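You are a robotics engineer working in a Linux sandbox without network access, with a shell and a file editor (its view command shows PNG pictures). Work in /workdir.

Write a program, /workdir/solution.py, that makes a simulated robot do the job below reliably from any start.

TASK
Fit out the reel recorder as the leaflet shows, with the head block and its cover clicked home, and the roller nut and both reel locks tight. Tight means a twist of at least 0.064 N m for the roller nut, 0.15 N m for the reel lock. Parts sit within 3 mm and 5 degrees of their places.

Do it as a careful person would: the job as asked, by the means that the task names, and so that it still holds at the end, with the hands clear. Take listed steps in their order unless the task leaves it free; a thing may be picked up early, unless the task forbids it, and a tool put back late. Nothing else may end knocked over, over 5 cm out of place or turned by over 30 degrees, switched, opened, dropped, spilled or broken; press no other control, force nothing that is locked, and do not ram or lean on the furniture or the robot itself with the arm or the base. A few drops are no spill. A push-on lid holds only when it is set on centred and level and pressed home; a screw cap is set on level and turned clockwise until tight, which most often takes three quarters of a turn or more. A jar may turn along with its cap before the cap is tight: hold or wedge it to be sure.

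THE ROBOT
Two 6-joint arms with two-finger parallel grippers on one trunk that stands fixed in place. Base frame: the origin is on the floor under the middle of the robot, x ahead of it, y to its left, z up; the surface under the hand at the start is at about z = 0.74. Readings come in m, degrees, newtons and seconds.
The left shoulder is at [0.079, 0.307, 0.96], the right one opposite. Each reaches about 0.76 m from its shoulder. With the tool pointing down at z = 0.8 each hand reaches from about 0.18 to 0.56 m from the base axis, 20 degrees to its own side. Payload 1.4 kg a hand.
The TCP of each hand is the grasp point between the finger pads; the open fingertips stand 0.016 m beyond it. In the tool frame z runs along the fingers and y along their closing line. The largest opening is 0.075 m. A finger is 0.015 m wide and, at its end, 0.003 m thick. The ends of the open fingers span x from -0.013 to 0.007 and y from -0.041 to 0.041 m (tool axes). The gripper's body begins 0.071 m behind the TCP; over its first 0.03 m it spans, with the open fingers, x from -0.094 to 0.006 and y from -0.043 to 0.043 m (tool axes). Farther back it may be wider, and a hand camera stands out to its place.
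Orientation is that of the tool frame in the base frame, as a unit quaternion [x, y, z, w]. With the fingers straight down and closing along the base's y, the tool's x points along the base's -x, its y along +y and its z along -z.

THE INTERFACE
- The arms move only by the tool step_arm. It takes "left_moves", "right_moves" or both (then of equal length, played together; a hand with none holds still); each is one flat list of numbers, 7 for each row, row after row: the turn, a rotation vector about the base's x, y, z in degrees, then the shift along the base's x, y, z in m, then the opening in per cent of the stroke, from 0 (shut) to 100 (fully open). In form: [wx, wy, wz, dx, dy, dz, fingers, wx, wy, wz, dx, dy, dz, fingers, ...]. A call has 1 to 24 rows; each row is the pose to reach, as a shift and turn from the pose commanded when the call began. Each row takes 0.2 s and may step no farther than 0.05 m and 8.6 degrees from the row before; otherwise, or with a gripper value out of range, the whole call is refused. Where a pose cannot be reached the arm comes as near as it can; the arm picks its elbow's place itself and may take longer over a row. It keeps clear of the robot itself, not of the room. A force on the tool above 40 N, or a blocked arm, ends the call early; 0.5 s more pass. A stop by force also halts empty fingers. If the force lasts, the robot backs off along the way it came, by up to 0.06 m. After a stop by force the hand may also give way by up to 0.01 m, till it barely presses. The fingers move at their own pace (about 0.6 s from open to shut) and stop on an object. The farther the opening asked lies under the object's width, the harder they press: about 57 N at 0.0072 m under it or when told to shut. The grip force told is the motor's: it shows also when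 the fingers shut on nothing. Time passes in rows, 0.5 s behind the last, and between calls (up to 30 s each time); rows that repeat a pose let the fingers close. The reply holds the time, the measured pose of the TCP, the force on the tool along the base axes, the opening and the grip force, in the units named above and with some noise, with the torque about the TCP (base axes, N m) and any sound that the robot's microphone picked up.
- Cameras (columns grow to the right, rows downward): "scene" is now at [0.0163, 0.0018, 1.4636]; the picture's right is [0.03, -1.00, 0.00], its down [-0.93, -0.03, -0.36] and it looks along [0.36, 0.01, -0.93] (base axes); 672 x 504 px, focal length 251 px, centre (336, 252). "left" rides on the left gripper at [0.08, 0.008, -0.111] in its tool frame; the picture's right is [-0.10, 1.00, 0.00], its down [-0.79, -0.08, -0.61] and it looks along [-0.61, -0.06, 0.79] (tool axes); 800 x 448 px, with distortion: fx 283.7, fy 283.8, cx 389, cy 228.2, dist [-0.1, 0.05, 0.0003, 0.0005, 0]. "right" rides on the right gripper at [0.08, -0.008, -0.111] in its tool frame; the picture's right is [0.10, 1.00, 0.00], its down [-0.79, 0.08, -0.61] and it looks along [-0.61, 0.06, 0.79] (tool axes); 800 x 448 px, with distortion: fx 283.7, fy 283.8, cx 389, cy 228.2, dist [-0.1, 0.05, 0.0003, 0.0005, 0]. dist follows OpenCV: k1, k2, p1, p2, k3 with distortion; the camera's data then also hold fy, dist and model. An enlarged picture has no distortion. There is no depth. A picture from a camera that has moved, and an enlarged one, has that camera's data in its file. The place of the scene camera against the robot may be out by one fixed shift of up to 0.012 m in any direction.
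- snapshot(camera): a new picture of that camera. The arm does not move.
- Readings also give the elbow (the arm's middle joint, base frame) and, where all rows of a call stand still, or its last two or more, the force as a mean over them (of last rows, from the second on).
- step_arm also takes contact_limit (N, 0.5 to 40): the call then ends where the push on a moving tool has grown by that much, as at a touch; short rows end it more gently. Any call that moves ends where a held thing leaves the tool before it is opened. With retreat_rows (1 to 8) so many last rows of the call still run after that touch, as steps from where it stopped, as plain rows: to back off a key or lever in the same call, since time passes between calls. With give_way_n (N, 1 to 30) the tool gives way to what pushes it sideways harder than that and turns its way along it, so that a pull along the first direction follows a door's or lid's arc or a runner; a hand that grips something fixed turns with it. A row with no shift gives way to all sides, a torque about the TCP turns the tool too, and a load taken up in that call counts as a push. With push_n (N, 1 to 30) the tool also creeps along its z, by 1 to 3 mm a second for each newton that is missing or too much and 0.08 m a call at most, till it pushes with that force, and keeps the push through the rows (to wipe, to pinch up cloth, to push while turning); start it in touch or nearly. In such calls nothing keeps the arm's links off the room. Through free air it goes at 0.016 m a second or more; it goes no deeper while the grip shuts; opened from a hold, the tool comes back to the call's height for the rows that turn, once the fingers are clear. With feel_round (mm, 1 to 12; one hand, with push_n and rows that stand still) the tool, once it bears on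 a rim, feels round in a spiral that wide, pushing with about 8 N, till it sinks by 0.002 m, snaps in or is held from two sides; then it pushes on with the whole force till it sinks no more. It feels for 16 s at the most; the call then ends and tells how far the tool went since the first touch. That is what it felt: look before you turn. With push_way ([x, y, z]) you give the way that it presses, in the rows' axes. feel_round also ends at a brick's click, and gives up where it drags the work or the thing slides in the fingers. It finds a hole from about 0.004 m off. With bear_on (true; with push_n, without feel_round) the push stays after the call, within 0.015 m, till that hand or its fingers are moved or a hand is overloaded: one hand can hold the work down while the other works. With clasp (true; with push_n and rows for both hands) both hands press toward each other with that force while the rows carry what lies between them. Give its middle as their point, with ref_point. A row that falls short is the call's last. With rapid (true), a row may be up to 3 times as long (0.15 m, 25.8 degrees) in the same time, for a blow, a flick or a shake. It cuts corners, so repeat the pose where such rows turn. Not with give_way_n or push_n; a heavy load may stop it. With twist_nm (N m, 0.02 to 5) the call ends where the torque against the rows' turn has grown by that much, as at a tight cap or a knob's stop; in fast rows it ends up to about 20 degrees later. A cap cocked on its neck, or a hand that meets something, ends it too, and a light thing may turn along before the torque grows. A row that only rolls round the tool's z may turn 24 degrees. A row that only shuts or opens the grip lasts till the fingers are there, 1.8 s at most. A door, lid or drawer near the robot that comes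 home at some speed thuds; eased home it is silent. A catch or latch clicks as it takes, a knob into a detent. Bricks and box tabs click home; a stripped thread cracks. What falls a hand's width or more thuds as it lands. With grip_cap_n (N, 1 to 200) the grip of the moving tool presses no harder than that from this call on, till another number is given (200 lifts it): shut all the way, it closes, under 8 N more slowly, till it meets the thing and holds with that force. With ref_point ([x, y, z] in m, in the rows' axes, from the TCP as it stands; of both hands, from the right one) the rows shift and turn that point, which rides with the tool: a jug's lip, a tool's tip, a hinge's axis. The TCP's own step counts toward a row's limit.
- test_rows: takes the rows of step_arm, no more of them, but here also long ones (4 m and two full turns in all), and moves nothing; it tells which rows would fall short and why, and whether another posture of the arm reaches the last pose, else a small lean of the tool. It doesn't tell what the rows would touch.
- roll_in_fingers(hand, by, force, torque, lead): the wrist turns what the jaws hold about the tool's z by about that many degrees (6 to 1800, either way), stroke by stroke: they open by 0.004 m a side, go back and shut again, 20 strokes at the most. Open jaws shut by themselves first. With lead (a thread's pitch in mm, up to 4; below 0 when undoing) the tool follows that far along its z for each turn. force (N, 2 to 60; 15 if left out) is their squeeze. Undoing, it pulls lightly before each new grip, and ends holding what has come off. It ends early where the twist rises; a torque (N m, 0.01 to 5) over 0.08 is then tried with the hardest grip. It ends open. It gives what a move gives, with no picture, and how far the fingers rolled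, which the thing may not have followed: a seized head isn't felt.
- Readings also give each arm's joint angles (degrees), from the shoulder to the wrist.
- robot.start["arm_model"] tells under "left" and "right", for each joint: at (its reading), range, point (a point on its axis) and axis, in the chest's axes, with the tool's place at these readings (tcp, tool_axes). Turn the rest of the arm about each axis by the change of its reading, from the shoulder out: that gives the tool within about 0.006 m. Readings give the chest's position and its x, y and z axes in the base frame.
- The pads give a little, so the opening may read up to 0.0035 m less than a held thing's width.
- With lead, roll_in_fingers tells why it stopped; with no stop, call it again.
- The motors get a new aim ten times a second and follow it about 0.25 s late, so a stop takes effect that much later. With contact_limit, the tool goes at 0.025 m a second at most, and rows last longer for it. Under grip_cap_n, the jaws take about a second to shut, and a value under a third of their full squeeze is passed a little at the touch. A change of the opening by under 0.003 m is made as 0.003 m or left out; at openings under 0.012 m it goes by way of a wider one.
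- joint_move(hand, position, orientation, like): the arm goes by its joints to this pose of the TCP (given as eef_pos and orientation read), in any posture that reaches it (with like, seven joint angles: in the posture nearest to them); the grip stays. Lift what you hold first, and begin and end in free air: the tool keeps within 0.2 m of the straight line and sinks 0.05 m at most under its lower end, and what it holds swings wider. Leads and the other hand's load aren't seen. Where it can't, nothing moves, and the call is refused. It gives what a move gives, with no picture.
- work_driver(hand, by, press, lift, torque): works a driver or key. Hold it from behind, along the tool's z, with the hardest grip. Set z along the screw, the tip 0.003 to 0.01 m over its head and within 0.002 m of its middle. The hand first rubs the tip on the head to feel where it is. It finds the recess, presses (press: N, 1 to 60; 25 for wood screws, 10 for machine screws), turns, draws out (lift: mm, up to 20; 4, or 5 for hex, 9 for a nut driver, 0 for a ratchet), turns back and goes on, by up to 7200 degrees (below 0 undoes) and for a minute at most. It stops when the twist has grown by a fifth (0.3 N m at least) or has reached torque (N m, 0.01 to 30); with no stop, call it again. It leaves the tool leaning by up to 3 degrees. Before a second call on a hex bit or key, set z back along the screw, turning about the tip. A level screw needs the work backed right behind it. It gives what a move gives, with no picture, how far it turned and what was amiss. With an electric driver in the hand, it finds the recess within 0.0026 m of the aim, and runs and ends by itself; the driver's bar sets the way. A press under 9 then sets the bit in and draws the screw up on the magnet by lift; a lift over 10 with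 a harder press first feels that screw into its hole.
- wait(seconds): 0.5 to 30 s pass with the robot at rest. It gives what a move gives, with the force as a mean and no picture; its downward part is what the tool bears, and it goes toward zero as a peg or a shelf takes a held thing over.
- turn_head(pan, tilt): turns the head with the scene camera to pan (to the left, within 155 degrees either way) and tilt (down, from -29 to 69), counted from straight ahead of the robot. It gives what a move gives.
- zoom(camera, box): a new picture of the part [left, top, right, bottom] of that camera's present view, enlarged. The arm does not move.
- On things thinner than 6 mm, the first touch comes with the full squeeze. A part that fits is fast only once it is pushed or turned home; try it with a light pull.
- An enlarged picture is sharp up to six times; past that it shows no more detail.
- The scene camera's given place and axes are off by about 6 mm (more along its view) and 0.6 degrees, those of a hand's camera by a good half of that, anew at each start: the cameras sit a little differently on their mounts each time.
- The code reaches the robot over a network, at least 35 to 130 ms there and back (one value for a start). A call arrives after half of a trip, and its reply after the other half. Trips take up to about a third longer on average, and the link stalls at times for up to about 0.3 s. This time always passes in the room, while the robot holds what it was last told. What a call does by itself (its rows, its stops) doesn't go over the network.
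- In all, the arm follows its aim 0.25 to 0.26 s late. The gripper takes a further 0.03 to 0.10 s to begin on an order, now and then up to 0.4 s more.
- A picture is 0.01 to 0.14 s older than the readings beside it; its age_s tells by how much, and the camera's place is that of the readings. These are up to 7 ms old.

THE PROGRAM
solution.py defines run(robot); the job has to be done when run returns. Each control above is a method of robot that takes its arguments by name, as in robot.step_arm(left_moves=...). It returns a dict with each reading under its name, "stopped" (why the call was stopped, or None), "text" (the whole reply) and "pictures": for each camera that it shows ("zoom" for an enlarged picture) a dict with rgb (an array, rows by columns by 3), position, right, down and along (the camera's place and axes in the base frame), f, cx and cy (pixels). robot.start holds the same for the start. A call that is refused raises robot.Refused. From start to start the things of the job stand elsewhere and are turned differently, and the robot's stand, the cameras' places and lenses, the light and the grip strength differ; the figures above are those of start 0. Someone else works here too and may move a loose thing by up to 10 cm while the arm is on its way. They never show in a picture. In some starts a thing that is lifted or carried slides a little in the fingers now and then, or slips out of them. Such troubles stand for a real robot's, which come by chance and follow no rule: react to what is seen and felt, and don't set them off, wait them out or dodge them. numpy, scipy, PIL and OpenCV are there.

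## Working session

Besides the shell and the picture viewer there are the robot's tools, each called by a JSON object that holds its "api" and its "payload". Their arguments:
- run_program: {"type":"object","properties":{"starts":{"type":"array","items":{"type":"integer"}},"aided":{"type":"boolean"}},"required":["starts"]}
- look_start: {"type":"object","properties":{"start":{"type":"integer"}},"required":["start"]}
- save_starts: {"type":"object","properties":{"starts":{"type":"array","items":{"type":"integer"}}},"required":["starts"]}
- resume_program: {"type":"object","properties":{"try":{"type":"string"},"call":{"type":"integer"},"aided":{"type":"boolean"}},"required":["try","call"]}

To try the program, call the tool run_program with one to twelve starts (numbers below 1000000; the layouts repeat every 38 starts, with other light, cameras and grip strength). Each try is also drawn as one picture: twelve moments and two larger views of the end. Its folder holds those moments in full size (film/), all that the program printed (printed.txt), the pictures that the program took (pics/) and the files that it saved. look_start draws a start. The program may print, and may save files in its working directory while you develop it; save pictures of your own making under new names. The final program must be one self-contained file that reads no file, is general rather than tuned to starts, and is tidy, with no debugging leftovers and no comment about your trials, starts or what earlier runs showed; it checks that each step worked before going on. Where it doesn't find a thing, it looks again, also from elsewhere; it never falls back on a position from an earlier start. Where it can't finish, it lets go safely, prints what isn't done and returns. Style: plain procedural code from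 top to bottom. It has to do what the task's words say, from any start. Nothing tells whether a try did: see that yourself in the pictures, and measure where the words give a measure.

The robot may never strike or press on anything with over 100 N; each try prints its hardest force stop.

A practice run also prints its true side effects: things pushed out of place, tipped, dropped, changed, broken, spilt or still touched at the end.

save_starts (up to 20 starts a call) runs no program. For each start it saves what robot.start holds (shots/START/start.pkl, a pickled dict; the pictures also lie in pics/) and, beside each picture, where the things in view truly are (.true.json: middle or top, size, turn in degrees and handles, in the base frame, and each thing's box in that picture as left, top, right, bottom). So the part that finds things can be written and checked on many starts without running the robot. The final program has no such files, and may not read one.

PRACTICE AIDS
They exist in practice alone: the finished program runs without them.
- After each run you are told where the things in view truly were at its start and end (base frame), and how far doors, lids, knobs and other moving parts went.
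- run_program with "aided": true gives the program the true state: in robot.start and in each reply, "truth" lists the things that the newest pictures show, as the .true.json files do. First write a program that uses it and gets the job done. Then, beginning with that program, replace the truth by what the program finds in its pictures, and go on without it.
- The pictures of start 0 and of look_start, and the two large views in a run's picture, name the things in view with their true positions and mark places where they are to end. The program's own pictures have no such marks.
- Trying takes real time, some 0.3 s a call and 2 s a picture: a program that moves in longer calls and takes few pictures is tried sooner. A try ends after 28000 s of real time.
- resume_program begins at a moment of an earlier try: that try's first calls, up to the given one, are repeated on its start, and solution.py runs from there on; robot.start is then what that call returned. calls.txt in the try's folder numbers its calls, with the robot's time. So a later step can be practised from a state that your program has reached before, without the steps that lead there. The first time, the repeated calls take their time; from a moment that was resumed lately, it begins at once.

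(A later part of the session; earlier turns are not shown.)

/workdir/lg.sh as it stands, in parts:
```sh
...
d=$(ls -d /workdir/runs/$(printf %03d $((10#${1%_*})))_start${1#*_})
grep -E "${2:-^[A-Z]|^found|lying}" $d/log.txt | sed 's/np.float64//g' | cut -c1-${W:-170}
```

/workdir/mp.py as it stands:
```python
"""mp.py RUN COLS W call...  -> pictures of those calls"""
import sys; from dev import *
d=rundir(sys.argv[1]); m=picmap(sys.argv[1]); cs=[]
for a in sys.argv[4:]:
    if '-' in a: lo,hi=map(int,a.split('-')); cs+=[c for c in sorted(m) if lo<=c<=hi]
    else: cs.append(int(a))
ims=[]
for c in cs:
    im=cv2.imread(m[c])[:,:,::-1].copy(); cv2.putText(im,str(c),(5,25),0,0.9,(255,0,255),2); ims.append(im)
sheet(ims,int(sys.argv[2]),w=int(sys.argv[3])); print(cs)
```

```bash
cd /workdir; grep -E "^\[(34[5-9]|35[0-4]|36[6-9]|37[0-2]) " runs/024_start57/log.txt | cut -c1-150; echo; for d in runs/024_* runs/020_*; do grep -B1 -E "^  press .* True" $d/log.txt | grep -A1 snap | grep -v '^--' | sed 's/np.float64//g' | awk -v d=${d#*start} '/^\[/{match($0,/lag \[[^]]*\] F \[[^]]*\]/); a=substr($0,RSTART,RLENGTH); h=$3} /press/{print d,h,$2,a}'; done
```

```text
[347 t456 r send5] p [346.31 209.61 843.45] lag [-0.42  2.67 -0.91  1.81 -1.08 -1.07] F [-8.8, -12.6, 0.6] op 40.3  
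[348 t457 r send3] p [346.41 209.51 843.45] lag [-0.35  2.47 -0.51  1.5  -0.84 -0.86] F [-9.1, -12.2, 1.7] op 40.0 {'grip_cap_n': 200} 
[349 t459 r send5] p [345.6  209.21 841.68] lag [-0.17  4.59  2.73  2.43  0.99 -0.22] F [-0.7, 0.3, 10.8] op 40.0  
[350 t460 r send5] p [345.29 208.51 840.08] lag [-0.19  7.32  3.23  4.24  2.03 -0.21] F [0.6, 3.8, 20.0] op 40.0  
[351 t462 r send5] p [343.86 207.   836.72] lag [-0.25  9.51  4.52  5.24  2.95 -0.26] F [-1.3, -2.0, 24.1] op 40.0  
[352 t463 r send5] p [344.91 210.   842.95] lag [-0.25 12.56  5.82  7.09  4.14 -0.43] F [-0.8, -3.7, 3.2] op 40.0  stopped in row 5 (right hand): the 
[353 t465 r send5] p [344.92 210.51 844.14] lag [-0.    0.1   0.03  0.04  0.08 -0.04] F [-3.6, -5.0, 0.8] op 40.0  
[366 t481 r send4] p [345.7  204.35 841.34] lag [-0.27  2.33  1.1  -0.27 -0.6  -0.82] F [4.7, 9.0, 9.0] op 40.3  
[367 t482 r send3] p [345.79 204.34 841.35] lag [-0.26  2.4   0.95 -0.15 -0.6  -0.82] F [4.6, 9.1, 8.6] op 40.0 {'grip_cap_n': 200} 
[368 t484 r send5] p [344.59 203.65 839.56] lag [-0.06  4.85  2.    2.43  1.17 -0.28] F [-0.1, -0.9, 11.4] op 40.0  
[369 t486 r send5] p [344.49 203.34 837.86] lag [-0.09  7.17  3.31  3.84  2.1  -0.26] F [2.5, 1.9, 18.6] op 40.0  
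[370 t487 r send5] p [342.86 201.94 834.71] lag [-0.17  9.43  4.47  5.    2.93 -0.24] F [-2.4, -5.7, 22.3] op 40.0  
[371 t489 r send5] p [344.1  204.55 840.44] lag [-0.14 12.21  6.26  6.47  3.96 -0.36] F [-1.2, -1.1, 3.2] op 40.0  stopped in row 5 (right hand): the 
[372 t490 r send5] p [344.21 205.36 842.13] lag [ 0.    0.1   0.12  0.02  0.11 -0.02] F [-2.6, -4.6, 1.9] op 40.0  

40 l 20 lag [ 0.1   5.39  3.26 -0.41 -2.48  0.14] F [0.9, -1.2, 22.0]
40 r 26 lag [-0.06  8.32  4.04 -2.95 -3.31  0.02] F [-1.7, -2.5, 25.8]
41 l 14 lag [ 0.02  5.14  2.7  -1.63 -2.26  0.04] F [7.3, -5.1, 17.8]
41 r 14 lag [-0.1   5.55  3.57  0.71  0.31 -0.18] F [0.4, 1.9, 17.2]
43 l 20 lag [ 0.16  5.98  3.23 -1.32  4.69  0.  ] F [2.3, -2.5, 22.3]
44 l 20 lag [ 0.1   6.37  3.15 -1.84 -2.84  0.21] F [0.6, -1.3, 21.5]
44 r 14 lag [ 0.04  5.59  2.46 -1.27  3.52  0.04] F [-3.0, -3.0, 15.8]
45 l 20 lag [ 0.08  6.86  4.13  3.26 -3.12  0.03] F [-1.4, 0.7, 22.7]
45 r 14 lag [-0.16  5.75  2.66 -0.74  1.65 -0.03] F [-0.8, -0.7, 16.6]
46 l 26 lag [ 0.12  6.14  3.54 -2.84  2.55  0.43] F [-1.1, 2.7, 25.3]
46 r 20 lag [-0.07  6.1   3.65 -3.11 -2.91 -0.16] F [0.8, 2.6, 23.4]
47 l 14 lag [ 0.08  4.12  2.67 -1.64  2.59 -0.09] F [-0.1, 0.0, 16.2]
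47 r 14 lag [-0.16  5.62  3.02 -1.49 -1.38 -0.07] F [-2.0, -3.8, 16.2]
48 l 32 lag [ 0.35  9.36  5.18  0.17 -2.21  0.5 ] F [-2.5, -1.6, 32.3]
48 l 14 lag [ 0.29  5.07  3.13  4.92  2.33 -0.23] F [-4.0, 1.3, 19.3]
52 l 20 lag [ 0.02  5.95  3.07 -1.19  2.92 -0.31] F [1.2, -1.8, 21.0]
52 r 20 lag [-0.    6.88  3.41 -3.09 -3.37 -0.13] F [-3.1, -5.4, 20.7]
53 l 20 lag [ 0.18  5.99  3.94  3.02 -1.65  0.15] F [-0.6, 0.5, 22.5]
53 l 20 lag [ 0.12  6.03  3.45 -1.8  -4.45 -0.06] F [0.6, -1.0, 20.4]
56 l 14 lag [ 0.2   6.09  2.69  1.37 -0.14  0.12] F [-3.1, 4.0, 15.8]
56 r 14 lag [-0.03  5.32  3.23  1.72  2.23 -0.12] F [-5.3, -3.2, 16.7]
57 l 20 lag [-0.16  4.6   3.39 -0.54 -0.29  0.14] F [0.2, 0.2, 22.6]
38 l 20 lag [ 0.07  6.98  3.53 -1.5   3.37 -0.12] F [-1.2, 1.6, 21.9]
38 r 14 lag [ 0.06  5.07  2.68 -1.65  2.99 -0.09] F [3.7, 3.0, 17.2]
39 l 20 lag [-0.1   6.98  4.09  1.41  0.22 -0.56] F [0.1, 1.1, 22.4]
39 r 14 lag [-0.06  5.82  2.59 -1.29  1.19 -0.06] F [-4.2, -2.7, 17.8]
41 l 20 lag [ 0.14  6.96  3.13 -1.64 -3.02 -0.03] F [-1.2, 1.5, 21.1]
41 r 14 lag [-0.13  5.88  2.94  1.24 -0.12  0.01] F [-4.4, -4.7, 16.1]
42 l 20 lag [ 0.05  4.38  2.87 -0.02  4.91  0.01] F [1.0, -0.5, 21.2]
42 l 14 lag [ 0.04  3.52  2.13 -0.37  4.3   0.04] F [-1.0, -0.1, 16.3]
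43 l 20 lag [ 0.32  5.74  3.52 -1.76  5.9   0.07] F [0.1, -0.3, 21.5]
43 r 14 lag [-0.04  6.59  3.28  2.85  1.54 -0.11] F [1.5, 1.5, 18.2]
47 l 14 lag [ 0.11  4.3   2.4  -1.41 -2.11  0.4 ] F [0.8, 0.0, 15.4]
47 r 14 lag [-0.01  5.51  3.   -0.91 -1.54  0.07] F [-0.3, -1.3, 17.8]
49 l 20 lag [-0.02  5.81  3.14 -1.17  3.75 -0.39] F [0.4, -0.1, 20.7]
49 l 14 lag [-0.01  4.53  1.83 -1.7  -2.75 -0.02] F [0.8, 0.4, 15.1]
50 l 26 lag [ 0.42  6.88  4.21 -3.18 -2.07  0.92] F [-0.4, -1.7, 26.2]
50 r 20 lag [-0.01  7.5   3.4  -0.83 -1.34  0.18] F [1.4, 1.1, 23.3]
54 l 20 lag [ 0.27  5.16  3.33 -0.96  1.84 -0.02] F [-0.1, -0.3, 21.6]
54 r 14 lag [-0.12  4.99  2.5  -2.6  -2.19 -0.45] F [0.4, 1.9, 18.5]
55 l 20 lag [-0.03  6.02  3.22 -2.6  -2.61  0.27] F [2.3, -1.6, 21.7]
55 r 14 lag [-0.01  6.16  3.36  2.03 -2.15  0.09] F [0.8, 3.3, 16.7]
```

```bash
cd /workdir; grep -nE "^\[(16[2-9]|17[0-4]) |PLAN head block" runs/024_start53/log.txt | cut -c1-170; awk '/PLAN head block/{f=1} f' runs/024_start53/log.txt | grep -E "lying|settle|travel" | sed 's/np.float64//g'| head -12; grep -B8 -A3 "passed its limit" runs/024_start46/log.txt | sed 's/np.float64//g' | cut -c1-200
```

```text
273:PLAN head block left 18 4.2 False call 159
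279:[164 t226 l send5] p [505.39 612.17 784.77] lag [-0.26  2.78 -2.85  1.81  0.46  0.6 ] F [-12.6, -7.1, 2.4] op 74.9  
281:[165 t228 l send5] p [501.97 611.28 771.87] lag [-0.07  0.28  0.03  0.17 -0.68 -0.04] F [-2.1, -1.7, 0.9] op 75.0  
283:[166 t230 l send5] p [505.06 613.52 787.39] lag [-0.04 -1.69  1.19 -0.43 -0.07  0.03] F [-3.0, -1.3, -1.6] op 75.0  
285:[167 t231 l send5] p [500.97 610.77 769.61] lag [-0.01  0.65 -1.29  1.05  0.01 -0.63] F [6.8, 4.0, 1.0] op 75.0  
287:[168 t233 l send6] p [504.08 611.24 779.1 ] lag [ 0.01 -2.19  0.45 -0.47  0.26  0.51] F [8.2, 5.5, -2.0] op 75.0  
292:[172 t238 l send5] p [502.04 607.98 757.41] lag [-0.31  3.61 -6.88  2.7  -1.24 -0.11] F [-10.4, -5.7, -3.8] op 75.0  stopped in row 5 (left hand): the force on the to
294:[173 t240 l send6] p [526.96 627.54 791.9 ] lag [ 0.01  3.08 -2.04  3.43 -0.51  0.58] F [9.7, 5.0, -0.1] op 75.0  
296:[174 t242 l send8] p [517.03 621.41 781.68] lag [-0.02  5.32 -4.86  5.28  0.08 -0.12] F [-10.6, -6.2, -0.8] op 75.0  
328:PLAN head block left 18 9.1 False call 194
travel left 0 0 0.001 [ 31.25  65.89  25.43  74.77 -15.83 -61.28]
  lying head block [(1.0), (0.9)] 315 match 0.75 [-9.39 -8.75  0.14 -2.    0.04 -0.74] z 0.7401
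  settle 0 [-1.4   0.16 -3.57 -0.23  0.6   0.02]
  settle 1 [ 2.43  1.24  9.35  0.28 -0.47 -0.04]
  settle 2 [-1.03 -1.22 -6.2  -0.29  0.5  -0.09]
  settle 3 [ 3.53  1.85 11.63  0.54 -0.7  -0.19]
  settle 4 [0.06 1.34 2.14 0.45 0.16 0.29]
  lying head block [(0.99), (0.91)] 673 match 0.74 [-4.82 -2.13  3.12 -1.76  0.05  0.06] z 0.7433
  settle 0 [ 7.17  7.55  7.51  1.46 -0.92 -0.35]
  settle 1 [-20.13 -13.96 -27.45  -3.71   5.36  -0.01]
  settle 2 [ -9.5   -7.39 -17.08  -2.54   3.46   0.06]
  settle 3 [-11.33  -7.63 -16.79  -3.01   4.37   0.1 ]
  pic 142 (call 386) zoom {'camera': 'left', 'box': [303, 148, 488, 252]}
  held 0.94 274 [ 0.05  1.1   1.18 -0.21 -0.13  0.  ]
CONTACT pinch roller [ 0.59 -0.29 -9.15  0.17 -1.12  4.09]
[387 t522 l send7] p [245.39 -45.88 847.02] lag [ 0.13  2.27  2.42 -2.89  0.58  0.11] F [1.5, -3.4, 11.9] op 27.6  
[388 t524 l send5] p [245.35 -44.98 846.12] lag [ 0.11  4.03  2.93 -1.84 -0.42  0.1 ] F [1.8, -1.9, 16.2] op 27.6  
  press 8 [ 0.35  0.41  9.16 -0.15 -0.13 -0.01] False False
[389 t526 l send5] p [244.63 -44.97 844.85] lag [ 0.21  5.59  3.68 -1.53 -0.86  0.1 ] F [0.1, -0.9, 20.7] op 27.6  
  press 14 [ 0.51  1.09  7.89 -0.15 -0.14 -0.1 ] False False
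[390 t528 l send5] p [246.41 -45.18 833.8 ] lag [ 0.09  5.97  3.93  0.41 -1.09  0.2 ] F [0.7, -0.9, 1.6] op 27.6  stopped in row 5 (left hand): the force on the tool passed its limit at 47 N (the read
  press 20 [-0.03 -0.8  -3.13 -0.34 -0.27  0.13] False True
[391 t529 l send5] p [246.61 -45.08 834.19] lag [ 0.06 -0.42  0.01  0.24  0.42  0.18] F [0.9, -0.7, 0.4] op 27.6  
[393 t532 l send3] p [246.88 -44.98 834.1 ] lag [-0.07 -0.03  0.02  0.01 -0.06 -0.08] F [0.8, -2.9, 0.4] op 45.6  
```

```bash
cd /workdir; cat > st.py <<'E'
import sys,glob,re
for d in sorted(glob.glob(f'/workdir/runs/{int(sys.argv[1]):03d}_start*'),key=lambda d:int(d.split('start')[-1])):
    out=[]; cur=dict(P=0,C=0,F=0,S=0); last=0
    for l in open(d+'/log.txt'):
        if l.startswith('PLAN'): cur['P']+=1
        elif l.startswith('CONTACT'): cur['C']+=1
        elif l.startswith('FITTED'): cur['F']+=1
        elif l.startswith('  stroke'): cur['S']+=1
        elif l.startswith('STEP'):
            m=re.match(r'STEP (.*) (True|False) call (\d+)',l); n=int(m[3]); nm=m[1].split(); nm=(nm[1] if nm[0] in('head','reel','roller') else nm[0])[:3]
            out.append(f"{nm}{'' if m[2]=='True' else '!!'}:{n-last}" + (f" P{cur['P']}" if cur['P']>1 else '')+f" c{cur['C']}"+(f" F{cur['F']}" if cur['F']>1+(cur['S']>0) else '')+(f" s{cur['S']}" if cur['S']>15 else '')); last=n; cur=dict(P=0,C=0,F=0,S=0)
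    t=open(d+'/log.txt').read()
    print(d.split('start')[-1],'|'.join(out),*[f'[{k} x{t.count(k)}]' for k in('left the tool','passed its limit','was blocked','out of reach','thud','crack') if k in t])
E
python3 st.py 24
```

```text
40 gui:93 c2|gui:49 c2|blo:52 c2|cov:59 c2|pin:52 c2|nut:150 c2|red:55 c2|blu:565 P3 c34|loc:157 c2|loc:161 c2
41 gui:131 P2 c3|gui:52 c2|blo:73 c2|cov:57 c2|pin:59 c2|nut:149 c2|red:59 c2|blu:70 c2|loc:187 P2 c2|loc:156 c2
43 gui:94 c2|gui:339 P3 c18|blo:82 P2 c2|cov:134 P2 c5|pin:111 P3 c3|nut:176 c3|red:117 P3 c2|blu:82 c3|loc:204 c5|loc:176 c2 s19 [left the tool x1]
44 gui:112 c3|gui:50 c2|blo:53 c2|cov:64 c2|pin:52 c2|nut:150 c2|red:83 P2 c2|blu:362 P2 c16|loc:148 c2|loc:148 c2
45 gui:125 c4|gui:72 c4|blo:81 P2 c2|cov:69 c2|pin:54 c2|nut:158 c2 s17|red:190 P2 c4|blu:51 c2|loc:154 c2|loc:149 c2
46 gui:97 c2|gui:87 c1 F2|blo:85 P2 c2|cov:67 c2|pin:62 c2|nut:147 c2|red:98 P2 c2|blu:115 c4|loc:402 P2 c22|loc:149 c2 [passed its limit x1]
47 gui:99 c2|gui:50 c2|blo:79 P2 c2|cov:59 c2|pin:49 c2|nut:144 c2|red:58 c2|blu:78 c2|loc:140 c2|loc:152 c2
48 gui:103 c2|gui:58 c2|blo:186 c13|cov:66 c2|pin:51 c2|nut:149 c2|red:361 P2 c21|blu:102 c4|loc:170 c2|loc:157 c2
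52 gui:100 c2|gui:139 c7|blo:63 c2|cov:97 c3|pin:53 c2|nut:154 c2|red:116 c4|blu:78 c2|loc:153 c2|loc:176 c2
53 gui:101 c2|gui:58 c2|blo:96 P2 c2|cov:91 P2 c2|pin:49 c2|nut:185 c2 F6|red:65 c2|blu:57 c2|loc:142 c2|loc:154 c2 [passed its limit x2]
56 gui:676 P4 c42|gui:53 c2|blo:128 c4|cov:111 P3 c2|pin:129 P3 c2|nut:166 c2 F4|red:98 c3|blu:67 c2|loc:207 c3 s20|loc:199 c2 s16
57 gui:113 c2|gui:50 c2|blo:71 c2|cov!!:164 c6 F3 [was blocked x3]
```

```bash
cd /workdir; cat > seg.sh <<'E'
#!/bin/bash
# seg.sh RUN_START stepindex(1..10) pattern
d=$(ls -d /workdir/runs/$(printf %03d $((10#${1%_*})))_start${1#*_})
awk -v k=$2 'n==k-1{print} /^STEP/{n++}' $d/log.txt | grep -E "${3:-^[A-Z]|lined|^travel}" | sed 's/np.float64//g' | cut -c1-${W:-110}
E
chmod +x seg.sh; ./seg.sh 24_40 8 '^[A-Z]|lined' | awk '/lined/{l=$3" "$5; next} {print $0, l; l=""}'; ./seg.sh 24_40 8 'travel'
```

```text
PLAN blue reel left 12 3.1 False call 510 
CONTACT blue reel [ 3.33 -2.48  1.29 -0.36  0.35  0.36] 4 -45
CONTACT blue reel [ 0.37 -2.47 -0.21  0.23  0.83  0.31] 4 -45
CONTACT blue reel [-1.74 -2.19  0.08 -0.38  0.62 -0.04] 4 -45
CONTACT blue reel [ 0.76 -3.01  0.03 -0.71  0.03  1.14] 4 -46
CONTACT blue reel [ 3.65 -4.06  1.28 -1.23  0.27  0.93] 4 -45
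CONTACT blue reel [-1.29 -3.35  0.04 -0.57  1.58  0.33] 4 -45
CONTACT blue reel [ 0.47 -3.48 -0.01 -0.67  1.11  0.96] 4 -45
CONTACT blue reel [-1.   -3.45  0.01 -0.63  1.48  0.25] 4 -45
CONTACT blue reel [ 3.84 -1.91  1.32 -0.93  0.78  0.45] 4 -45
CONTACT blue reel [-0.9  -2.64  0.11  0.17  1.2   0.45] 4 -45
CONTACT blue reel [-1.15 -3.03  0.01  0.08  1.22  0.5 ] 4 -45
CONTACT blue reel [-0.22 -2.21 -0.16  0.31  1.    0.1 ] 3 -45
PLAN blue reel left -6 5.5 False call 792 
CONTACT blue reel [ 3.45 -1.56 -2.41  0.05 -0.17 -0.19] 3 112
CONTACT blue reel [ 1.05  0.7  -0.05  0.51  0.37 -0.15] 2 112
CONTACT blue reel [-0.18 -0.3  -0.16  0.3   0.59  0.1 ] 2 112
CONTACT blue reel [-0.3  -0.12  0.04  0.48  0.3   0.11] 
CONTACT blue reel [-0.39 -0.03 -0.12  0.68  0.24  0.47] 2 111
CONTACT blue reel [-0.47  0.15 -0.08  0.74  0.23  0.49] 
CONTACT blue reel [ 2.57 -1.49 -2.25 -0.1  -0.19 -0.11] 3 112
CONTACT blue reel [ 0.5  -0.33 -0.06  0.07  0.24  0.2 ] 4 111
CONTACT blue reel [ 0.45 -0.17 -0.17  0.25  0.12  0.2 ] 
CONTACT blue reel [-0.3  -0.61 -0.05  0.08  0.28  0.17] 2 112
CONTACT blue reel [-0.4  -0.47 -0.19  0.09  0.33  0.18] 
CONTACT blue reel [-0.45  0.19 -0.24  0.4   0.49  0.04] 1 112
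CONTACT blue reel [-0.48  0.29 -0.11  0.43  0.44  0.03] 
CONTACT blue reel [ 3.12 -0.69 -2.48 -0.36 -0.43 -0.12] 4 111
CONTACT blue reel [ 0.04 -0.16 -0.02 -0.44 -0.05  0.51] 4 111
CONTACT blue reel [ 0.02 -0.14 -0.07 -0.27 -0.24  0.49] 
CONTACT blue reel [-0.13 -0.56 -0.   -0.32  0.02 -0.21] 4 111
CONTACT blue reel [-0.13 -0.41  0.04 -0.19 -0.   -0.2 ] 
CONTACT blue reel [ 0.14 -0.22 -0.01 -0.16 -0.01 -0.23] 2 111
CONTACT blue reel [ 0.13 -0.17 -0.07 -0.12  0.03 -0.24] 
PLAN blue reel left 18 5.8 False call 1016 
CONTACT blue reel [ 2.75  0.4   0.93 -0.12 -0.55 -0.05] 2 -29
CONTACT blue reel [  1.11   0.33 -11.52   0.11  -1.41  -0.38] 4 -29
FITTED blue reel 0.63 399 [ 0.56  0.71  1.05 -0.76  0.48  1.79] True 
STEP blue reel True call 1075 t 1383.4 cpu 75 
travel right 0 0 -0.001 [-74.81  -2.03  90.7   89.57   0.21  -2.65]
travel left 0 0 0.005 [-6.43 26.64 98.19 41.35  0.68 -1.75]
travel left 0.17 0 0.01 [-46.17  52.78  35.33  81.49  -7.57 -45.22]
travel left 0.17 0 0.01 [ -6.28  30.44 100.73  34.75   0.67  -1.85]
travel left 0 0 0.0 [ -3.6   41.19  76.53  66.17   2.87 -13.94]
travel left 0.17 0 0.01 [-53.01  47.49  47.15  81.73  -3.64 112.2 ]
travel left 0.17 0 0.01 [ -3.29  44.41  78.44  60.91   2.96 -15.98]
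travel left 0 0 0.001 [ -5.72  21.13 106.95  32.34   5.03  13.57]
travel left 0.17 0 0.01 [-47.31  46.39  46.74  70.23  -7.83 -29.09]
```

```bash
cd /workdir; W=150 ./seg.sh 24_40 8 '.' | grep -v "^  pic" | awk '/CONTACT/{n++} n==1' | sed 's/op [0-9.]*//' | head -60
```

```text
CONTACT blue reel [ 3.33 -2.48  1.29 -0.36  0.35  0.36]
[552 t834 l send5] p [395.43 -49.91 864.32] lag [ 0.05 -1.43 -1.33  0.53  0.08 -0.03] F [-1.2, 2.3, -3.3]   
  settle 0 [-1.57 -5.25  0.66  0.05  0.18 -0.29]
[553 t836 l send5] p [394.15 -54.62 864.61] lag [ 0.08 -0.23  0.   -0.72  0.83 -0.02] F [-0.6, 1.2, -0.9]   
  settle 1 [-0.06 -0.14  0.4   1.24 -0.29 -0.  ]
[554 t837 l send5] p [394.54 -54.23 864.61] lag [-0.08 -0.14 -0.16 -0.01 -0.01 -0.48] F [-1.3, 1.0, -0.6]   
  settle 2 [-0.45 -0.54  0.41  1.26 -0.31 -0.19]
[555 t839 l send5] p [394.24 -54.43 864.6 ] lag [-0.02 -0.15 -0.16 -0.01  0.61 -0.  ] F [-3.3, 3.4, -1.8]   
  settle 3 [-0.11 -0.29  0.43  1.38 -0.45 -0.19]
  deck 0.76 131 [-0.63  2.58 -0.71  1.4  -1.15  0.68] [0.2  0.87 0.44 0.23 0.16 0.44]
  settle 0 [ 1.67  1.2   2.68  0.07 -1.36  0.13]
[557 t840 l send5] p [395.93 -53.51 865.42] lag [ 0.02 -1.89 -0.02 -0.04 -0.54 -0.67] F [1.0, -1.7, -2.6]   
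  settle 1 [-0.08 -0.02  1.81 -0.31 -0.77 -0.05]
[558 t842 l send5] p [395.44 -54.   865.72] lag [ 0.08 -1.94 -0.14 -0.   -0.03 -0.08] F [0.3, -0.7, -2.8]   
  settle 2 [ 0.46  0.44  1.51 -0.29 -0.76  0.1 ]
  deck 0.63 131 [ 1.26  3.42 -1.05  1.42 -0.23  0.64] [0.22 0.76 0.39 0.24 0.17 0.41]
  settle 0 [ 1.51 -2.28 -0.05  0.64 -0.79  0.06]
[560 t844 l send5] p [396.05 -55.11 864.99] lag [ 0.02 -0.19 -0.26 -0.75 -0.03 -0.69] F [-3.6, 5.3, -1.6]   
  settle 1 [ 0.72 -0.98  0.67  0.86 -0.63 -0.02]
[561 t845 l send5] p [397.24 -55.82 865.14] lag [-0.06 -0.17 -0.09 -0.58 -0.07 -0.13] F [1.3, -0.7, 0.2]   
  settle 2 [-0.5  -0.2   0.51  1.11 -0.46  0.07]
  deck 0.77 128 [-0.58  2.51 -0.67  1.41 -1.09  0.46] [0.2  0.83 0.41 0.22 0.17 0.43]
  settle 0 [-1.91  2.27  2.03  0.24 -0.46 -0.11]
[563 t847 l send5] p [395.92 -54.2  865.9 ] lag [-0.02 -1.78 -0.11  0.65  0.    0.76] F [5.8, -5.9, -1.3]   
  settle 1 [-0.37  0.41  1.3  -0.07 -0.76 -0.14]
  deck 0.64 131 [ 1.13  3.4  -1.18  1.33 -0.24  0.67] [0.22 0.74 0.38 0.23 0.17 0.41]
  settle 0 [ 1.16 -1.92 -0.4   0.78 -0.67  0.07]
[565 t848 l send5] p [396.03 -54.21 865.5 ] lag [-0.01 -0.16 -0.22 -0.96  0.   -0.64] F [-4.1, 4.0, -1.7]   
  settle 1 [ 0.98 -1.84 -0.01  0.8  -0.67 -0.03]
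[566 t850 l send5] p [398.14 -56.71 865.61] lag [ 0.06 -0.2  -0.07 -0.32  0.1  -0.06] F [2.5, -2.0, 0.7]   
  settle 2 [-1.31  0.79 -0.17  1.24 -0.09  0.08]
[567 t852 l send5] p [396.34 -54.32 865.49] lag [-0.08 -0.09 -0.25  0.33 -0.1  -0.01] F [-3.3, 2.9, -1.7]   
  settle 3 [ 0.66 -1.72 -0.    0.84 -0.61  0.02]
  deck 0.66 129 [ 0.87  3.33 -1.71  1.26 -0.21  0.67] [0.22 0.77 0.39 0.23 0.17 0.43]
  lined up 4 roll -45
[569 t854 l send6] p [395.65 -54.02 861.75] lag [ 0.05  1.65 -0.15  0.02  0.05 -0.01] F [-7.3, 8.3, 0.7]   
[570 t855 l send5] p [395.26 -54.12 861.17] lag [ 0.06  2.57  1.35  0.19 -0.13  0.  ] F [3.3, -2.2, 8.4]   
  deck 0.81 130 [-0.42 -0.02 -0.25  0.64  0.19  0.23] [0.21 0.87 0.43 0.23 0.16 0.43]
  held 0.72 512 [ 0.07  1.27  1.36  0.04 -0.01 -0.04]
```

```bash
cd /workdir; grep -n "pic " runs/024_start40/log.txt | awk -F'call ' '{split($2,a,")"); if(a[1]>=556&&a[1]<=560 || a[1]>=830&&a[1]<=850 || a[1]>=1030 && a[1]<1040) print a[1],a[2]}' | cut -c1-30 | tr '\n' ' '; python3 mp.py 24_40 2 800 556 559 836 1036 2>&1 | tail -1
```

```text
556  snapshot {'camera': 'left 559  snapshot {'camera': 'left 833  snapshot {'camera': 'left 836  snapshot {'camera': 'left 837  zoom {'camera': 'left', ' 841  snapshot {'camera': 'left 845  snapshot {'camera': 'left 848  snapshot {'camera': 'left 849  zoom {'camera': 'left', ' 1030  zoom {'camera': 'left',  1033  snapshot {'camera': 'lef 1034  zoom {'camera': 'left',  1036  snapshot {'camera': 'lef [556, 559, 836, 1036]
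```

View /workdir/tmp/m.png

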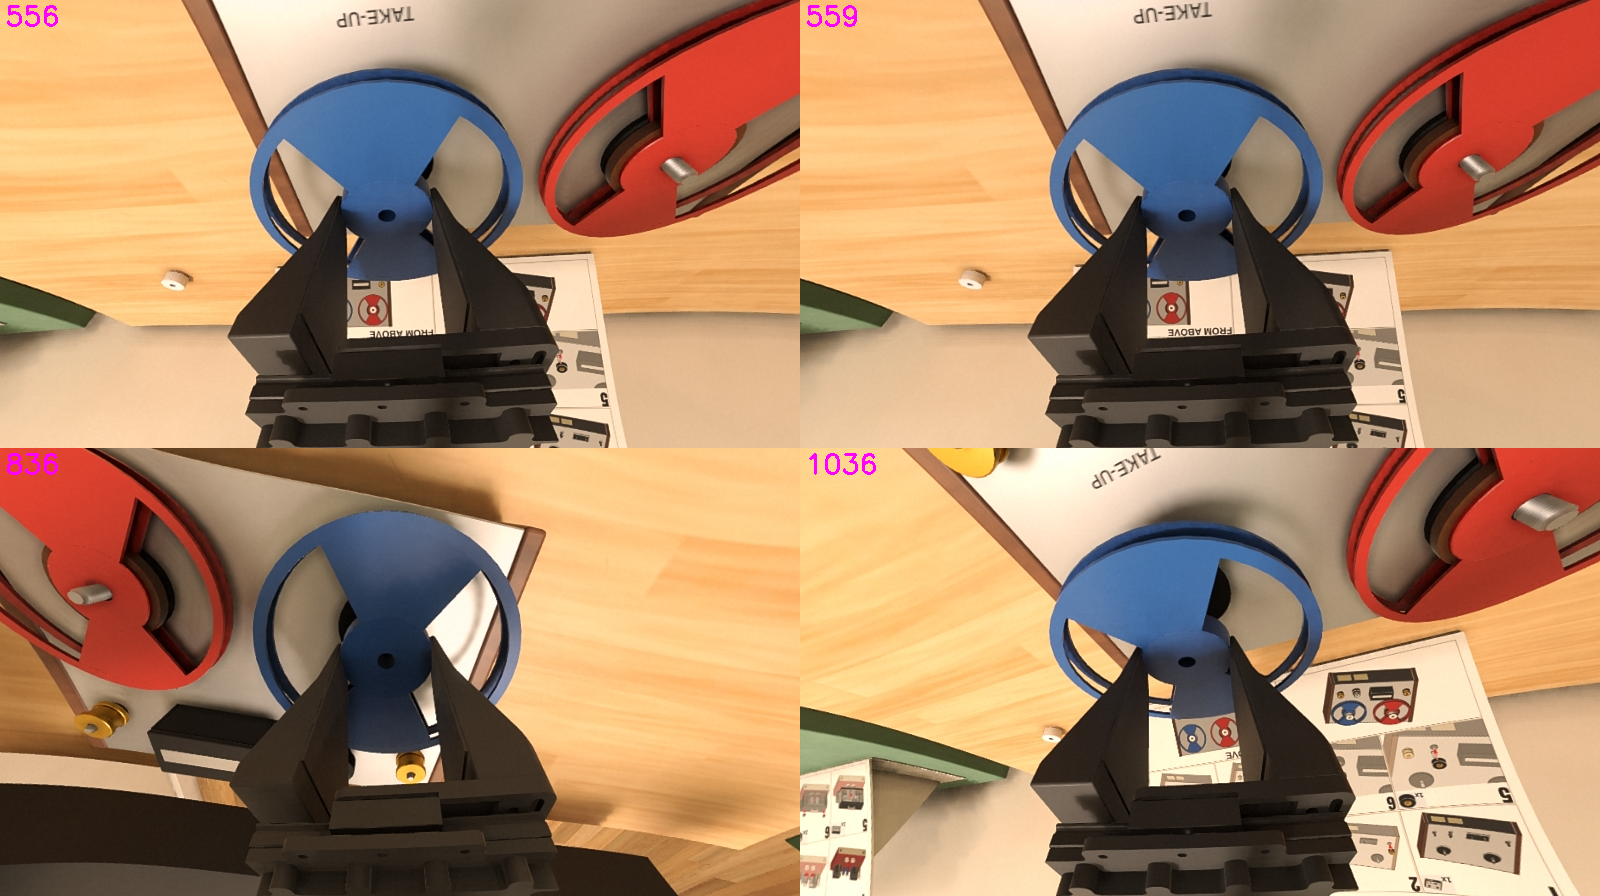

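```bash
cd /workdir; cat > ct.sh <<'E'
./seg.sh $1 $2 '^[A-Z]|lined|  deck|  held' | awk '/lined/{l="L"$3" r"$5; next} /deck/{d="deck "$2"/"$3; next} /held/{h="held "$2; next} {sub(/CONTACT [a-z]* [a-z]*/,"  "); print $0, l, d, h; l=""}'
E
chmod +x ct.sh; ./ct.sh 24_56 1; ./ct.sh 24_46 9; ./ct.sh 24_43 2
```

```text
CALIB left [ 0.77 -0.71  1.6   1.08 -0.21 -1.47] [0.03 0.03 3.45] 0.97 [500.58 -52.62 810.     0.     0.   -89  deck 0.85/304 
CALIB right [ 0.89 -0.4   0.72  0.6   0.85 -1.63] [0.02 0.13 2.13] 0.94 [498.58 -55.61 810.     0.     0.   -8  deck 0.82/379 
PLAN guide roller left 12 2.6 False call 43  deck 0.82/379 
PLAN guide roller left 36 11.7 False call 61  deck 0.82/379 
   [ 3.89  0.48  0.37  0.39 -0.29  1.88] L1 r27 deck 0.85/370 held 0.68
   [-0.69 -0.56 -1.1   0.28  0.73  0.83] L2 r27 deck 0.86/354 held 0.66
   [-0.15 -0.18 -0.32  0.33  0.62  0.83]  deck 0.89/356 held 0.68
   [-0.29  0.05 -1.09  0.34 -0.19 -1.48] L4 r30 deck 0.86/352 held 0.67
   [-0.13 -0.34 -1.1   0.11 -0.28 -1.49]  deck 0.86/351 held 0.69
   [-0.19  0.56 -0.75  0.26 -0.22 -1.49] L1 r30 deck 0.87/350 held 0.69
   [-0.27 -0.22 -1.24  0.07 -0.21 -1.48]  deck 0.84/350 held 0.69
   [ 3.8  -0.07  0.03  0.62 -0.12  2.26] L3 r26 deck 0.85/368 held 0.69
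   [-0.15  0.   -0.23  0.53  0.44  0.52] L2 r28 deck 0.88/355 held 0.69
   [-0.34 -1.23 -1.16  0.24  0.52  0.5 ]  deck 0.86/357 held 0.69
   [-0.04  0.06 -1.04  0.65 -0.35 -1.39] L2 r30 deck 0.86/352 held 0.69
   [ 0.11 -0.48 -1.14  0.37 -0.45 -1.43]  deck 0.85/357 held 0.68
   [ 0.73  0.03 -0.22  0.59  0.47  1.95] L4 r26 deck 0.87/364 held 0.68
   [ 0.92 -0.5  -0.29  0.45  0.44  1.95]  deck 0.88/368 held 0.69
   [ 3.45  0.25 -0.04  0.76 -0.43  2.43] L2 r26 deck 0.86/371 held 0.67
   [-0.07 -0.44 -1.03  0.78 -0.24 -0.41] L2 r29 deck 0.85/358 held 0.7
   [ 0.08 -0.98 -1.14  0.65 -0.26 -0.37]  deck 0.85/359 held 0.7
   [-0.59 -0.14 -1.09  1.15 -0.24 -1.21] L3 r29 deck 0.86/355 held 0.68
   [-0.48 -0.59 -1.19  1.04 -0.27 -1.21]  deck 0.85/352 held 0.7
   [-0.25  0.07 -1.08  1.31  0.14 -0.14] L4 r28 deck 0.85/352 held 0.7
   [-0.15 -0.24 -1.14  1.21  0.13 -0.15]  deck 0.84/359 held 0.65
PLAN guide roller left 36 11.6 False call 301  deck 0.84/359 held 0.63
   [ 3.52  1.59  1.38  0.21 -0.87  1.99] L4 r-50 deck 0.75/353 held 0.64
   [-0.51  2.44  0.08  1.34  0.17  1.58] L4 r-50 deck 0.77/363 held 0.67
   [ 0.47  1.69  0.03  1.12 -0.31  1.65] L3 r-50 deck 0.76/362 held 0.79
   [ 0.58  1.76  0.08  1.43 -0.7   1.83] L4 r-50 deck 0.77/363 held 0.66
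   [ 3.52  1.15  0.84  0.01 -0.73  2.02] L2 r-50 deck 0.77/356 held 0.79
   [ 0.18  0.56  0.08  0.56 -0.11  2.31] L2 r-50 deck 0.75/363 held 0.63
   [ 0.12  0.57  0.04  0.52 -0.15  2.3 ]  deck 0.76/362 held 0.67
   [ 0.89  1.28  0.07  0.81 -0.92  1.69] L4 r-50 deck 0.78/358 held 0.68
   [ 0.17  0.92  0.04  1.02 -1.03  2.4 ] L4 r-51 deck 0.75/360 held 0.69
   [-0.12 -0.63 -0.18  1.27 -0.97  2.38]  deck 0.61/360 held 0.67
   [ 2.79  0.78  0.95  0.17 -0.76  1.18] L4 r-49 deck 0.79/353 held 0.84
   [ 0.26  1.31  0.06  1.05 -0.03  2.47] L3 r-51 deck 0.78/356 held 0.66
   [-0.11  0.82  0.    1.18 -0.44  2.65] L4 r-51 deck 0.78/360 held 0.69
   [-0.47 -0.49 -0.09  1.37 -0.43  2.73]  deck 0.62/357 held 0.71
   [ 0.13  0.99 -0.03  1.5  -1.17  2.23] L4 r-50 deck 0.75/358 held 0.69
   [-0.19 -0.47 -0.23  1.71 -1.1   2.26]  deck 0.6/361 held 0.68
PLAN guide roller left 36 11.3 False call 581  deck 0.6/361 held 0.85
   [ 3.6   0.61  0.45  0.52 -0.55  1.52] L3 r-17 deck 0.81/391 held 0.69
   [0.02 0.8  0.02 0.87 0.22 0.87] L4 r-17 deck 0.8/393 held 0.69
   [-0.04  0.51 -0.08  0.85  0.25  0.88]  deck 0.81/397 held 0.66
   [ 0.3  -0.34 -0.19  0.83 -0.18  0.16] L3 r-16 deck 0.79/390 held 0.68
   [  0.11  -1.61 -12.26   0.94  -0.32   0.27]  deck 0.79/408 held 0.65
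FITTED guide roller 0.66 285 [ 0.19  0.33  0.4  -0.39 -0.15  0.  ] True  deck 0.81/379 held 0.65
STEP guide roller True call 676 t 915.8 cpu 201  deck 0.81/379 held 0.65
PLAN reel lock left 0 1.9 False call 758   
   [ 4.55  1.12  0.35 -0.16  0.54 -1.82] L3 r72 deck 0.7/466 held 0.78
   [-0.31 -0.45 -0.38 -0.6   1.46  1.86] L2 r68 deck 0.65/475 held 0.82
   [-0.24 -0.43 -0.38 -0.61  1.51  1.84]  deck 0.64/473 held 0.82
   [ 0.08 -0.33 -0.46 -0.34  2.07  1.08] L4 r68 deck 0.65/469 held 0.82
   [ 0.11 -0.31 -0.55 -0.36  2.08  1.06]  deck 0.64/469 held 0.82
   [ 0.25  0.27 -0.56  0.07  2.73  1.97] L4 r68 deck 0.65/463 held 0.8
   [ 0.27  0.26 -0.55  0.09  2.71  1.96]  deck 0.65/463 held 0.82
   [ 3.44 -0.71  0.05 -0.07  0.62 -2.47] L2 r72 deck 0.68/465 held 0.82
   [ 0.51  0.47 -0.4   0.24  1.08  0.62] L2 r69 deck 0.64/464 held 0.8
   [ 0.57  0.46 -0.39  0.3   1.14  0.62]  deck 0.64/464 held 0.79
   [ 0.08  0.05 -0.29  0.19  1.59  0.07] L3 r69 deck 0.65/461 held 0.8
   [ 0.11  0.11 -0.33  0.22  1.58  0.06]  deck 0.66/463 held 0.79
   [ 0.21 -0.37 -0.41  0.33  1.99  0.7 ] L4 r68 deck 0.63/467 held 0.81
   [ 0.28 -0.31 -0.36  0.3   2.02  0.69]  deck 0.65/463 held 0.79
   [ 3.82 -0.61 -0.05 -0.2   0.06 -1.35] L2 r71 deck 0.66/473 held 0.8
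   [ 0.51 -1.77  0.01 -0.46  0.56  1.72] L4 r68 deck 0.65/477 held 0.77
   [ 1.03  0.13 -0.15  0.35  0.89  2.48] L4 r67 deck 0.66/473 held 0.83
   [ 1.03  0.16 -0.21  0.34  0.91  2.45]  deck 0.64/473 held 0.82
   [ 0.89 -0.1  -0.15  0.38  1.37  2.03] L2 r67 deck 0.66/471 held 0.83
   [ 0.94 -0.06 -0.26  0.3   1.42  2.  ]  deck 0.64/470 held 0.81
PLAN reel lock left 0 1.9 False call 1017  deck 0.64/470 held 0.94
   [ 2.65  0.58  2.32  0.33 -0.38 -3.15] L1 r-61 deck 0.66/349 held 0.97
   [ 0.39 -0.31 -5.36  0.86 -1.95  2.87] L2 r-67 deck 0.64/372 held 0.97
STROKES left 12 200 12.3  deck 0.64/372 held 0.97
FITTED reel lock 0.73 329 [-0.62  0.04  8.37 -1.27 -1.76 -0.  ] True  deck 0.73/376 held 0.97
FITTED reel lock 0.74 321 [-0.51  0.16  0.94 -1.58 -1.55 -0.  ] True  deck 0.72/383 held 0.97
STEP reel lock True call 1160 t 1675.6 cpu 113  deck 0.72/383 held 0.97
PLAN guide roller right 30 7.3 False call 94   
   [ 4.29  1.97  1.1  -0.41 -0.04  0.3 ] L2 r62 deck 0.84/358 held 0.93
   [-0.46  1.87  0.01  0.11  1.07 -1.25] L3 r64 deck 0.83/350 held 0.92
   [-0.28  1.42  0.1  -0.03  0.75 -3.93] L2 r67 deck 0.83/348 held 0.91
   [ 0.01  1.68  0.07  0.21  1.14 -5.15] L4 r68 deck 0.83/347 held 0.91
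   [ 4.85  2.    1.15 -0.2  -0.04  0.9 ] L2 r61 deck 0.85/363 held 0.92
   [-0.03 -0.07 -0.36  0.95  0.19 -3.22] L2 r66 deck 0.63/352 held 0.93
   [ 0.04  0.23 -0.32  0.8   0.29 -3.28]  deck 0.64/354 held 0.91
   [ 0.11  1.96  0.    0.51  1.6  -1.76] L4 r64 deck 0.82/352 held 0.93
   [ 0.59  0.53 -0.19  0.88  1.67 -2.21] L4 r65 deck 0.63/352 held 0.93
   [ 0.6   0.93 -0.46  1.03  1.66 -2.15]  deck 0.62/347 held 0.91
   [ 4.13  0.87  1.32 -0.59  0.22  0.96] L2 r61 deck 0.64/367 held 0.91
   [ 0.29  0.37 -0.1  -0.35  1.15  1.1 ] L3 r60 deck 0.62/356 held 0.91
   [ 0.33  0.41 -0.12 -0.36  1.16  1.1 ]  deck 0.64/356 held 0.91
   [-0.12  0.87 -0.34 -0.13  0.8  -0.71] L1 r63 deck 0.64/350 held 0.92
   [-0.07  0.81 -0.49 -0.01  0.75 -0.64]  deck 0.62/350 held 0.91
   [-0.33  1.44 -0.23 -0.74  1.08 -0.35] L2 r62 deck 0.67/352 held 0.91
PLAN guide roller right 30 7.2 False call 331  deck 0.67/352 held 0.9
PLAN guide roller right 24 4.5 False call 368  deck 0.67/352 held 0.95
   [ 3.25 -0.2   1.79  0.5  -0.94 -0.59] L2 r-61 deck 0.64/348 held 0.89
   [ 0.1  -0.88 -8.02  1.23  0.18  0.74] L4 r-63 deck 0.65/348 held 0.9
FITTED guide roller 0.75 290 [-0.31  0.51  0.7  -1.43 -0.79 -0.  ] True  deck 0.61/368 held 0.9
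STEP guide roller True call 433 t 532.3 cpu 59  deck 0.61/368 held 0.9
```

```bash
cd /workdir; ./ct.sh 24_48 7; ./ct.sh 24_48 3; ./ct.sh 24_44 8; ./ct.sh 24_52 2; ./ct.sh 24_46 2
```

```text
PLAN red reel right 24 5.1 False call 613   
   [ 1.97  0.05 -0.43 -0.15 -1.52  0.29] L1 r-31 deck 0.8/353 held 0.74
   [-1.43  0.5  -0.02 -0.04 -0.53  0.55] L4 r-32 deck 0.79/345 held 0.73
   [-1.92 -0.46 -0.29 -0.23 -0.59  0.32] L2 r-31 deck 0.78/346 held 0.74
   [ 0.01  1.21 -0.27  0.23 -1.24  0.3 ] L4 r-31 deck 0.77/353 held 0.73
   [ 2.33  0.8  -0.22 -0.13 -1.05  0.34] L2 r-30 deck 0.77/355 held 0.74
   [ 0.48  0.37 -0.22  0.09 -1.04  0.29] L2 r-30 deck 0.79/354 held 0.74
   [ 0.46  0.57 -0.55  0.39 -1.34  0.29]  deck 0.75/365 held 0.75
   [-0.19 -0.06 -0.71  0.65 -1.61  0.31] L2 r-30 deck 0.74/369 held 0.74
   [-0.16 -0.14 -0.52  0.87 -1.82  0.29]  deck 0.76/369 held 0.75
   [-0.2  -0.   -0.65  0.83 -1.6   0.21] L4 r-30 deck 0.73/372 held 0.7
   [-0.23 -0.14 -0.6   0.75 -1.5   0.24]  deck 0.74/367 held 0.74
   [ 4.15  0.08 -0.24  0.23 -1.18  0.04] L4 r-29 deck 0.74/367 held 0.75
   [ 0.4   0.14 -0.03  0.83 -0.69  0.02] L3 r-30 deck 0.72/364 held 0.74
   [ 0.41  0.07  0.07  0.79 -0.67  0.  ]  deck 0.74/364 held 0.74
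   [-0.72  0.01 -0.13  1.63 -1.18 -0.04] L2 r-29 deck 0.72/369 held 0.76
   [-0.75 -0.08 -0.13  1.58 -1.15 -0.06]  deck 0.72/369 held 0.76
   [ 0.06 -0.27 -0.13  1.51 -1.42  0.03] L4 r-29 deck 0.73/366 held 0.75
   [-0.18 -0.46 -0.28  1.35 -1.29  0.06]  deck 0.73/364 held 0.75
PLAN red reel right -12 5.7 False call 876  deck 0.73/364 held 0.73
   [ 3.06 -0.85  0.07 -0.56 -0.5  -0.22] L4 r111 deck 0.82/219 held 0.82
   [ 1.82  1.35 -0.88 -0.52  1.12  0.34] L4 r111 deck 0.78/237 held 0.83
   [ -0.79  -0.46 -17.83  -2.56   2.42   0.51] L4 r111 deck 0.8/234 held 0.83
FITTED red reel 0.9 357 [ 0.36 -0.46 -0.93  0.7   0.3  -2.74] True  deck 0.76/246 held 0.83
STEP red reel True call 974 t 1388.5 cpu 88  deck 0.76/246 held 0.83
PLAN head block left 24 5.3 False call 161   
   [ 4.14 -1.17  0.95 -0.69 -1.18 -0.63] L3 r75 deck 0.6/518 held 0.93
   [ 0.28 -0.19 -0.13 -0.96 -0.45 -0.25] L2 r75 deck 0.65/514 held 0.93
   [ 0.24 -0.2  -0.23 -0.88 -0.43 -0.25]  deck 0.62/516 held 0.93
   [ 0.33 -0.24 -0.13 -0.93 -0.88  0.39] L1 r74 deck 0.65/515 held 0.95
   [ 0.46 -0.47 -0.5  -1.03 -0.87  0.07]  deck 0.63/514 held 0.94
   [ 0.63  1.32 -0.46 -0.55 -1.3  -0.25] L4 r75 deck 0.64/524 held 0.94
   [ 3.39  0.75  1.03  0.36 -1.21  0.03] L2 r75 deck 0.63/526 held 0.94
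   [-0.02 -0.58 -0.33 -0.59 -0.49 -0.36] L3 r75 deck 0.65/515 held 0.94
   [-0.01 -0.82 -0.69 -0.52 -0.5  -0.57]  deck 0.64/514 held 0.94
   [-0.1  -2.71 -0.68 -0.43 -0.82  0.  ] L3 r75 deck 0.8/509 held 0.94
   [ 0.07  0.42 -0.51 -0.17 -1.24 -0.17] L3 r75 deck 0.64/518 held 0.93
   [ 3.42 -0.04  0.65 -0.63 -0.87 -0.37] L2 r74 deck 0.66/489 held 0.93
   [ 0.69  2.18 -9.84 -0.85 -0.97  0.29] L1 r74 deck 0.65/497 held 0.94
FITTED head block 0.9 514 [ 0.09 -0.62  0.47 -1.06 -0.32 -0.79] True  deck 0.77/476 held 0.94
STEP head block True call 347 t 463.5 cpu 53  deck 0.77/476 held 0.94
PLAN blue reel left 18 4.0 False call 564   
   [ 5.93 -2.51  0.72 -0.57  0.86  0.33] L2 r35 deck 0.95/133 held 0.78
   [ 1.25 -3.11  0.07 -0.46  2.24  0.63] L3 r35 deck 0.93/128 held 0.77
   [ 1.07 -1.99 -0.04 -0.07  2.34  0.09] L4 r35 deck 0.91/129 held 0.8
   [ 1.09 -2.12 -0.05  0.17  2.56  0.23] L3 r35 deck 0.91/129 held 0.78
   [ 5.06 -2.8   0.73 -0.97  0.43  0.48] L3 r35 deck 0.94/133 held 0.74
   [ 2.02 -5.01  0.11 -1.07  1.71  1.14] L4 r34 deck 0.93/131 held 0.74
   [ 0.94 -3.27  0.11 -0.56  2.07  0.74] L3 r34 deck 0.92/129 held 0.78
   [ 0.77 -2.63  0.02 -0.26  2.32  0.53] L4 r35 deck 0.92/130 held 0.75
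   [ 4.66 -2.55  0.76 -0.82  0.83  0.21] L3 r35 deck 0.94/132 held 0.75
   [ 0.98 -2.44 -0.01 -0.57  1.9   0.26] L4 r35 deck 0.92/130 held 0.74
   [ 1.17 -3.36  0.02 -0.69  2.    0.87] L4 r34 deck 0.93/131 held 0.75
   [ 1.35 -2.61 -0.04 -0.39  2.05  0.54] L4 r34 deck 0.93/131 held 0.74
PLAN blue reel left 18 6.3 False call 805  deck 0.93/131 held 0.72
   [ 4.92  0.7   0.48 -0.42  0.79 -0.14] L4 r21 deck 0.92/205 held 0.75
   [1.15 0.75 0.06 0.75 0.99 0.29] L4 r20 deck 0.92/202 held 0.78
   [ 3.97 -0.5   1.06  0.39 -0.52  0.21] L2 r18 deck 0.93/207 held 0.79
   [ 0.21 -1.11 -6.97  1.09  0.96  0.44] L2 r17 deck 0.91/214 held 0.77
FITTED blue reel 0.79 449 [ 0.2  -0.04  0.63 -0.15  0.13 -0.64] True  deck 0.9/224 held 0.77
STEP blue reel True call 926 t 1279.7 cpu 72  deck 0.9/224 held 0.77
PLAN guide roller right 6 2.4 False call 100   
   [ 4.11 -1.18 -3.19 -0.59 -0.1  -0.17] L4 r-72 deck 0.65/313 held 0.88
   [ 0.16  1.06  4.95  0.31  0.59 -2.32] L4 r-70 deck 0.8/325 held 0.83
   [ 0.23  0.38  4.55  0.13  0.55 -2.29]  deck 0.8/327 held 0.86
   [-1.05 -2.65 -0.27 -1.79  0.45  1.01] L3 r-73 deck 0.67/333 held 0.89
   [-0.53 -4.53 -0.78 -0.88  0.55  2.1 ] L4 r-73 deck 0.66/319 held 0.89
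   [ 2.89 -1.06  2.32  0.22 -0.44  0.26] L2 r-73 deck 0.8/324 held 0.93
   [-0.41 -0.85 -6.25  0.81 -0.01 -0.5 ] L4 r-73 deck 0.8/334 held 0.91
FITTED guide roller 0.67 265 [-0.25  0.13  0.32 -0.12 -1.28  0.  ] True  deck 0.82/335 held 0.91
STEP guide roller True call 239 t 297.3 cpu 31  deck 0.82/335 held 0.91
PLAN guide roller right -24 13.0 False call 111   
   [-0.39  0.29 -5.09  0.26  1.83 -1.54] L4 r74 deck 0.88/260 held 0.89
FITTED guide roller 0.93 186 [-0.38  0.34 11.76 -1.4  -1.52  0.  ] True  deck 0.92/282 held 0.89
FITTED guide roller 0.79 230 [-0.21  0.24  5.73 -1.85 -1.04  0.  ] True  deck 0.88/281 held 0.89
STEP guide roller True call 184 t 250.9 cpu 41  deck 0.88/281 held 0.89
```

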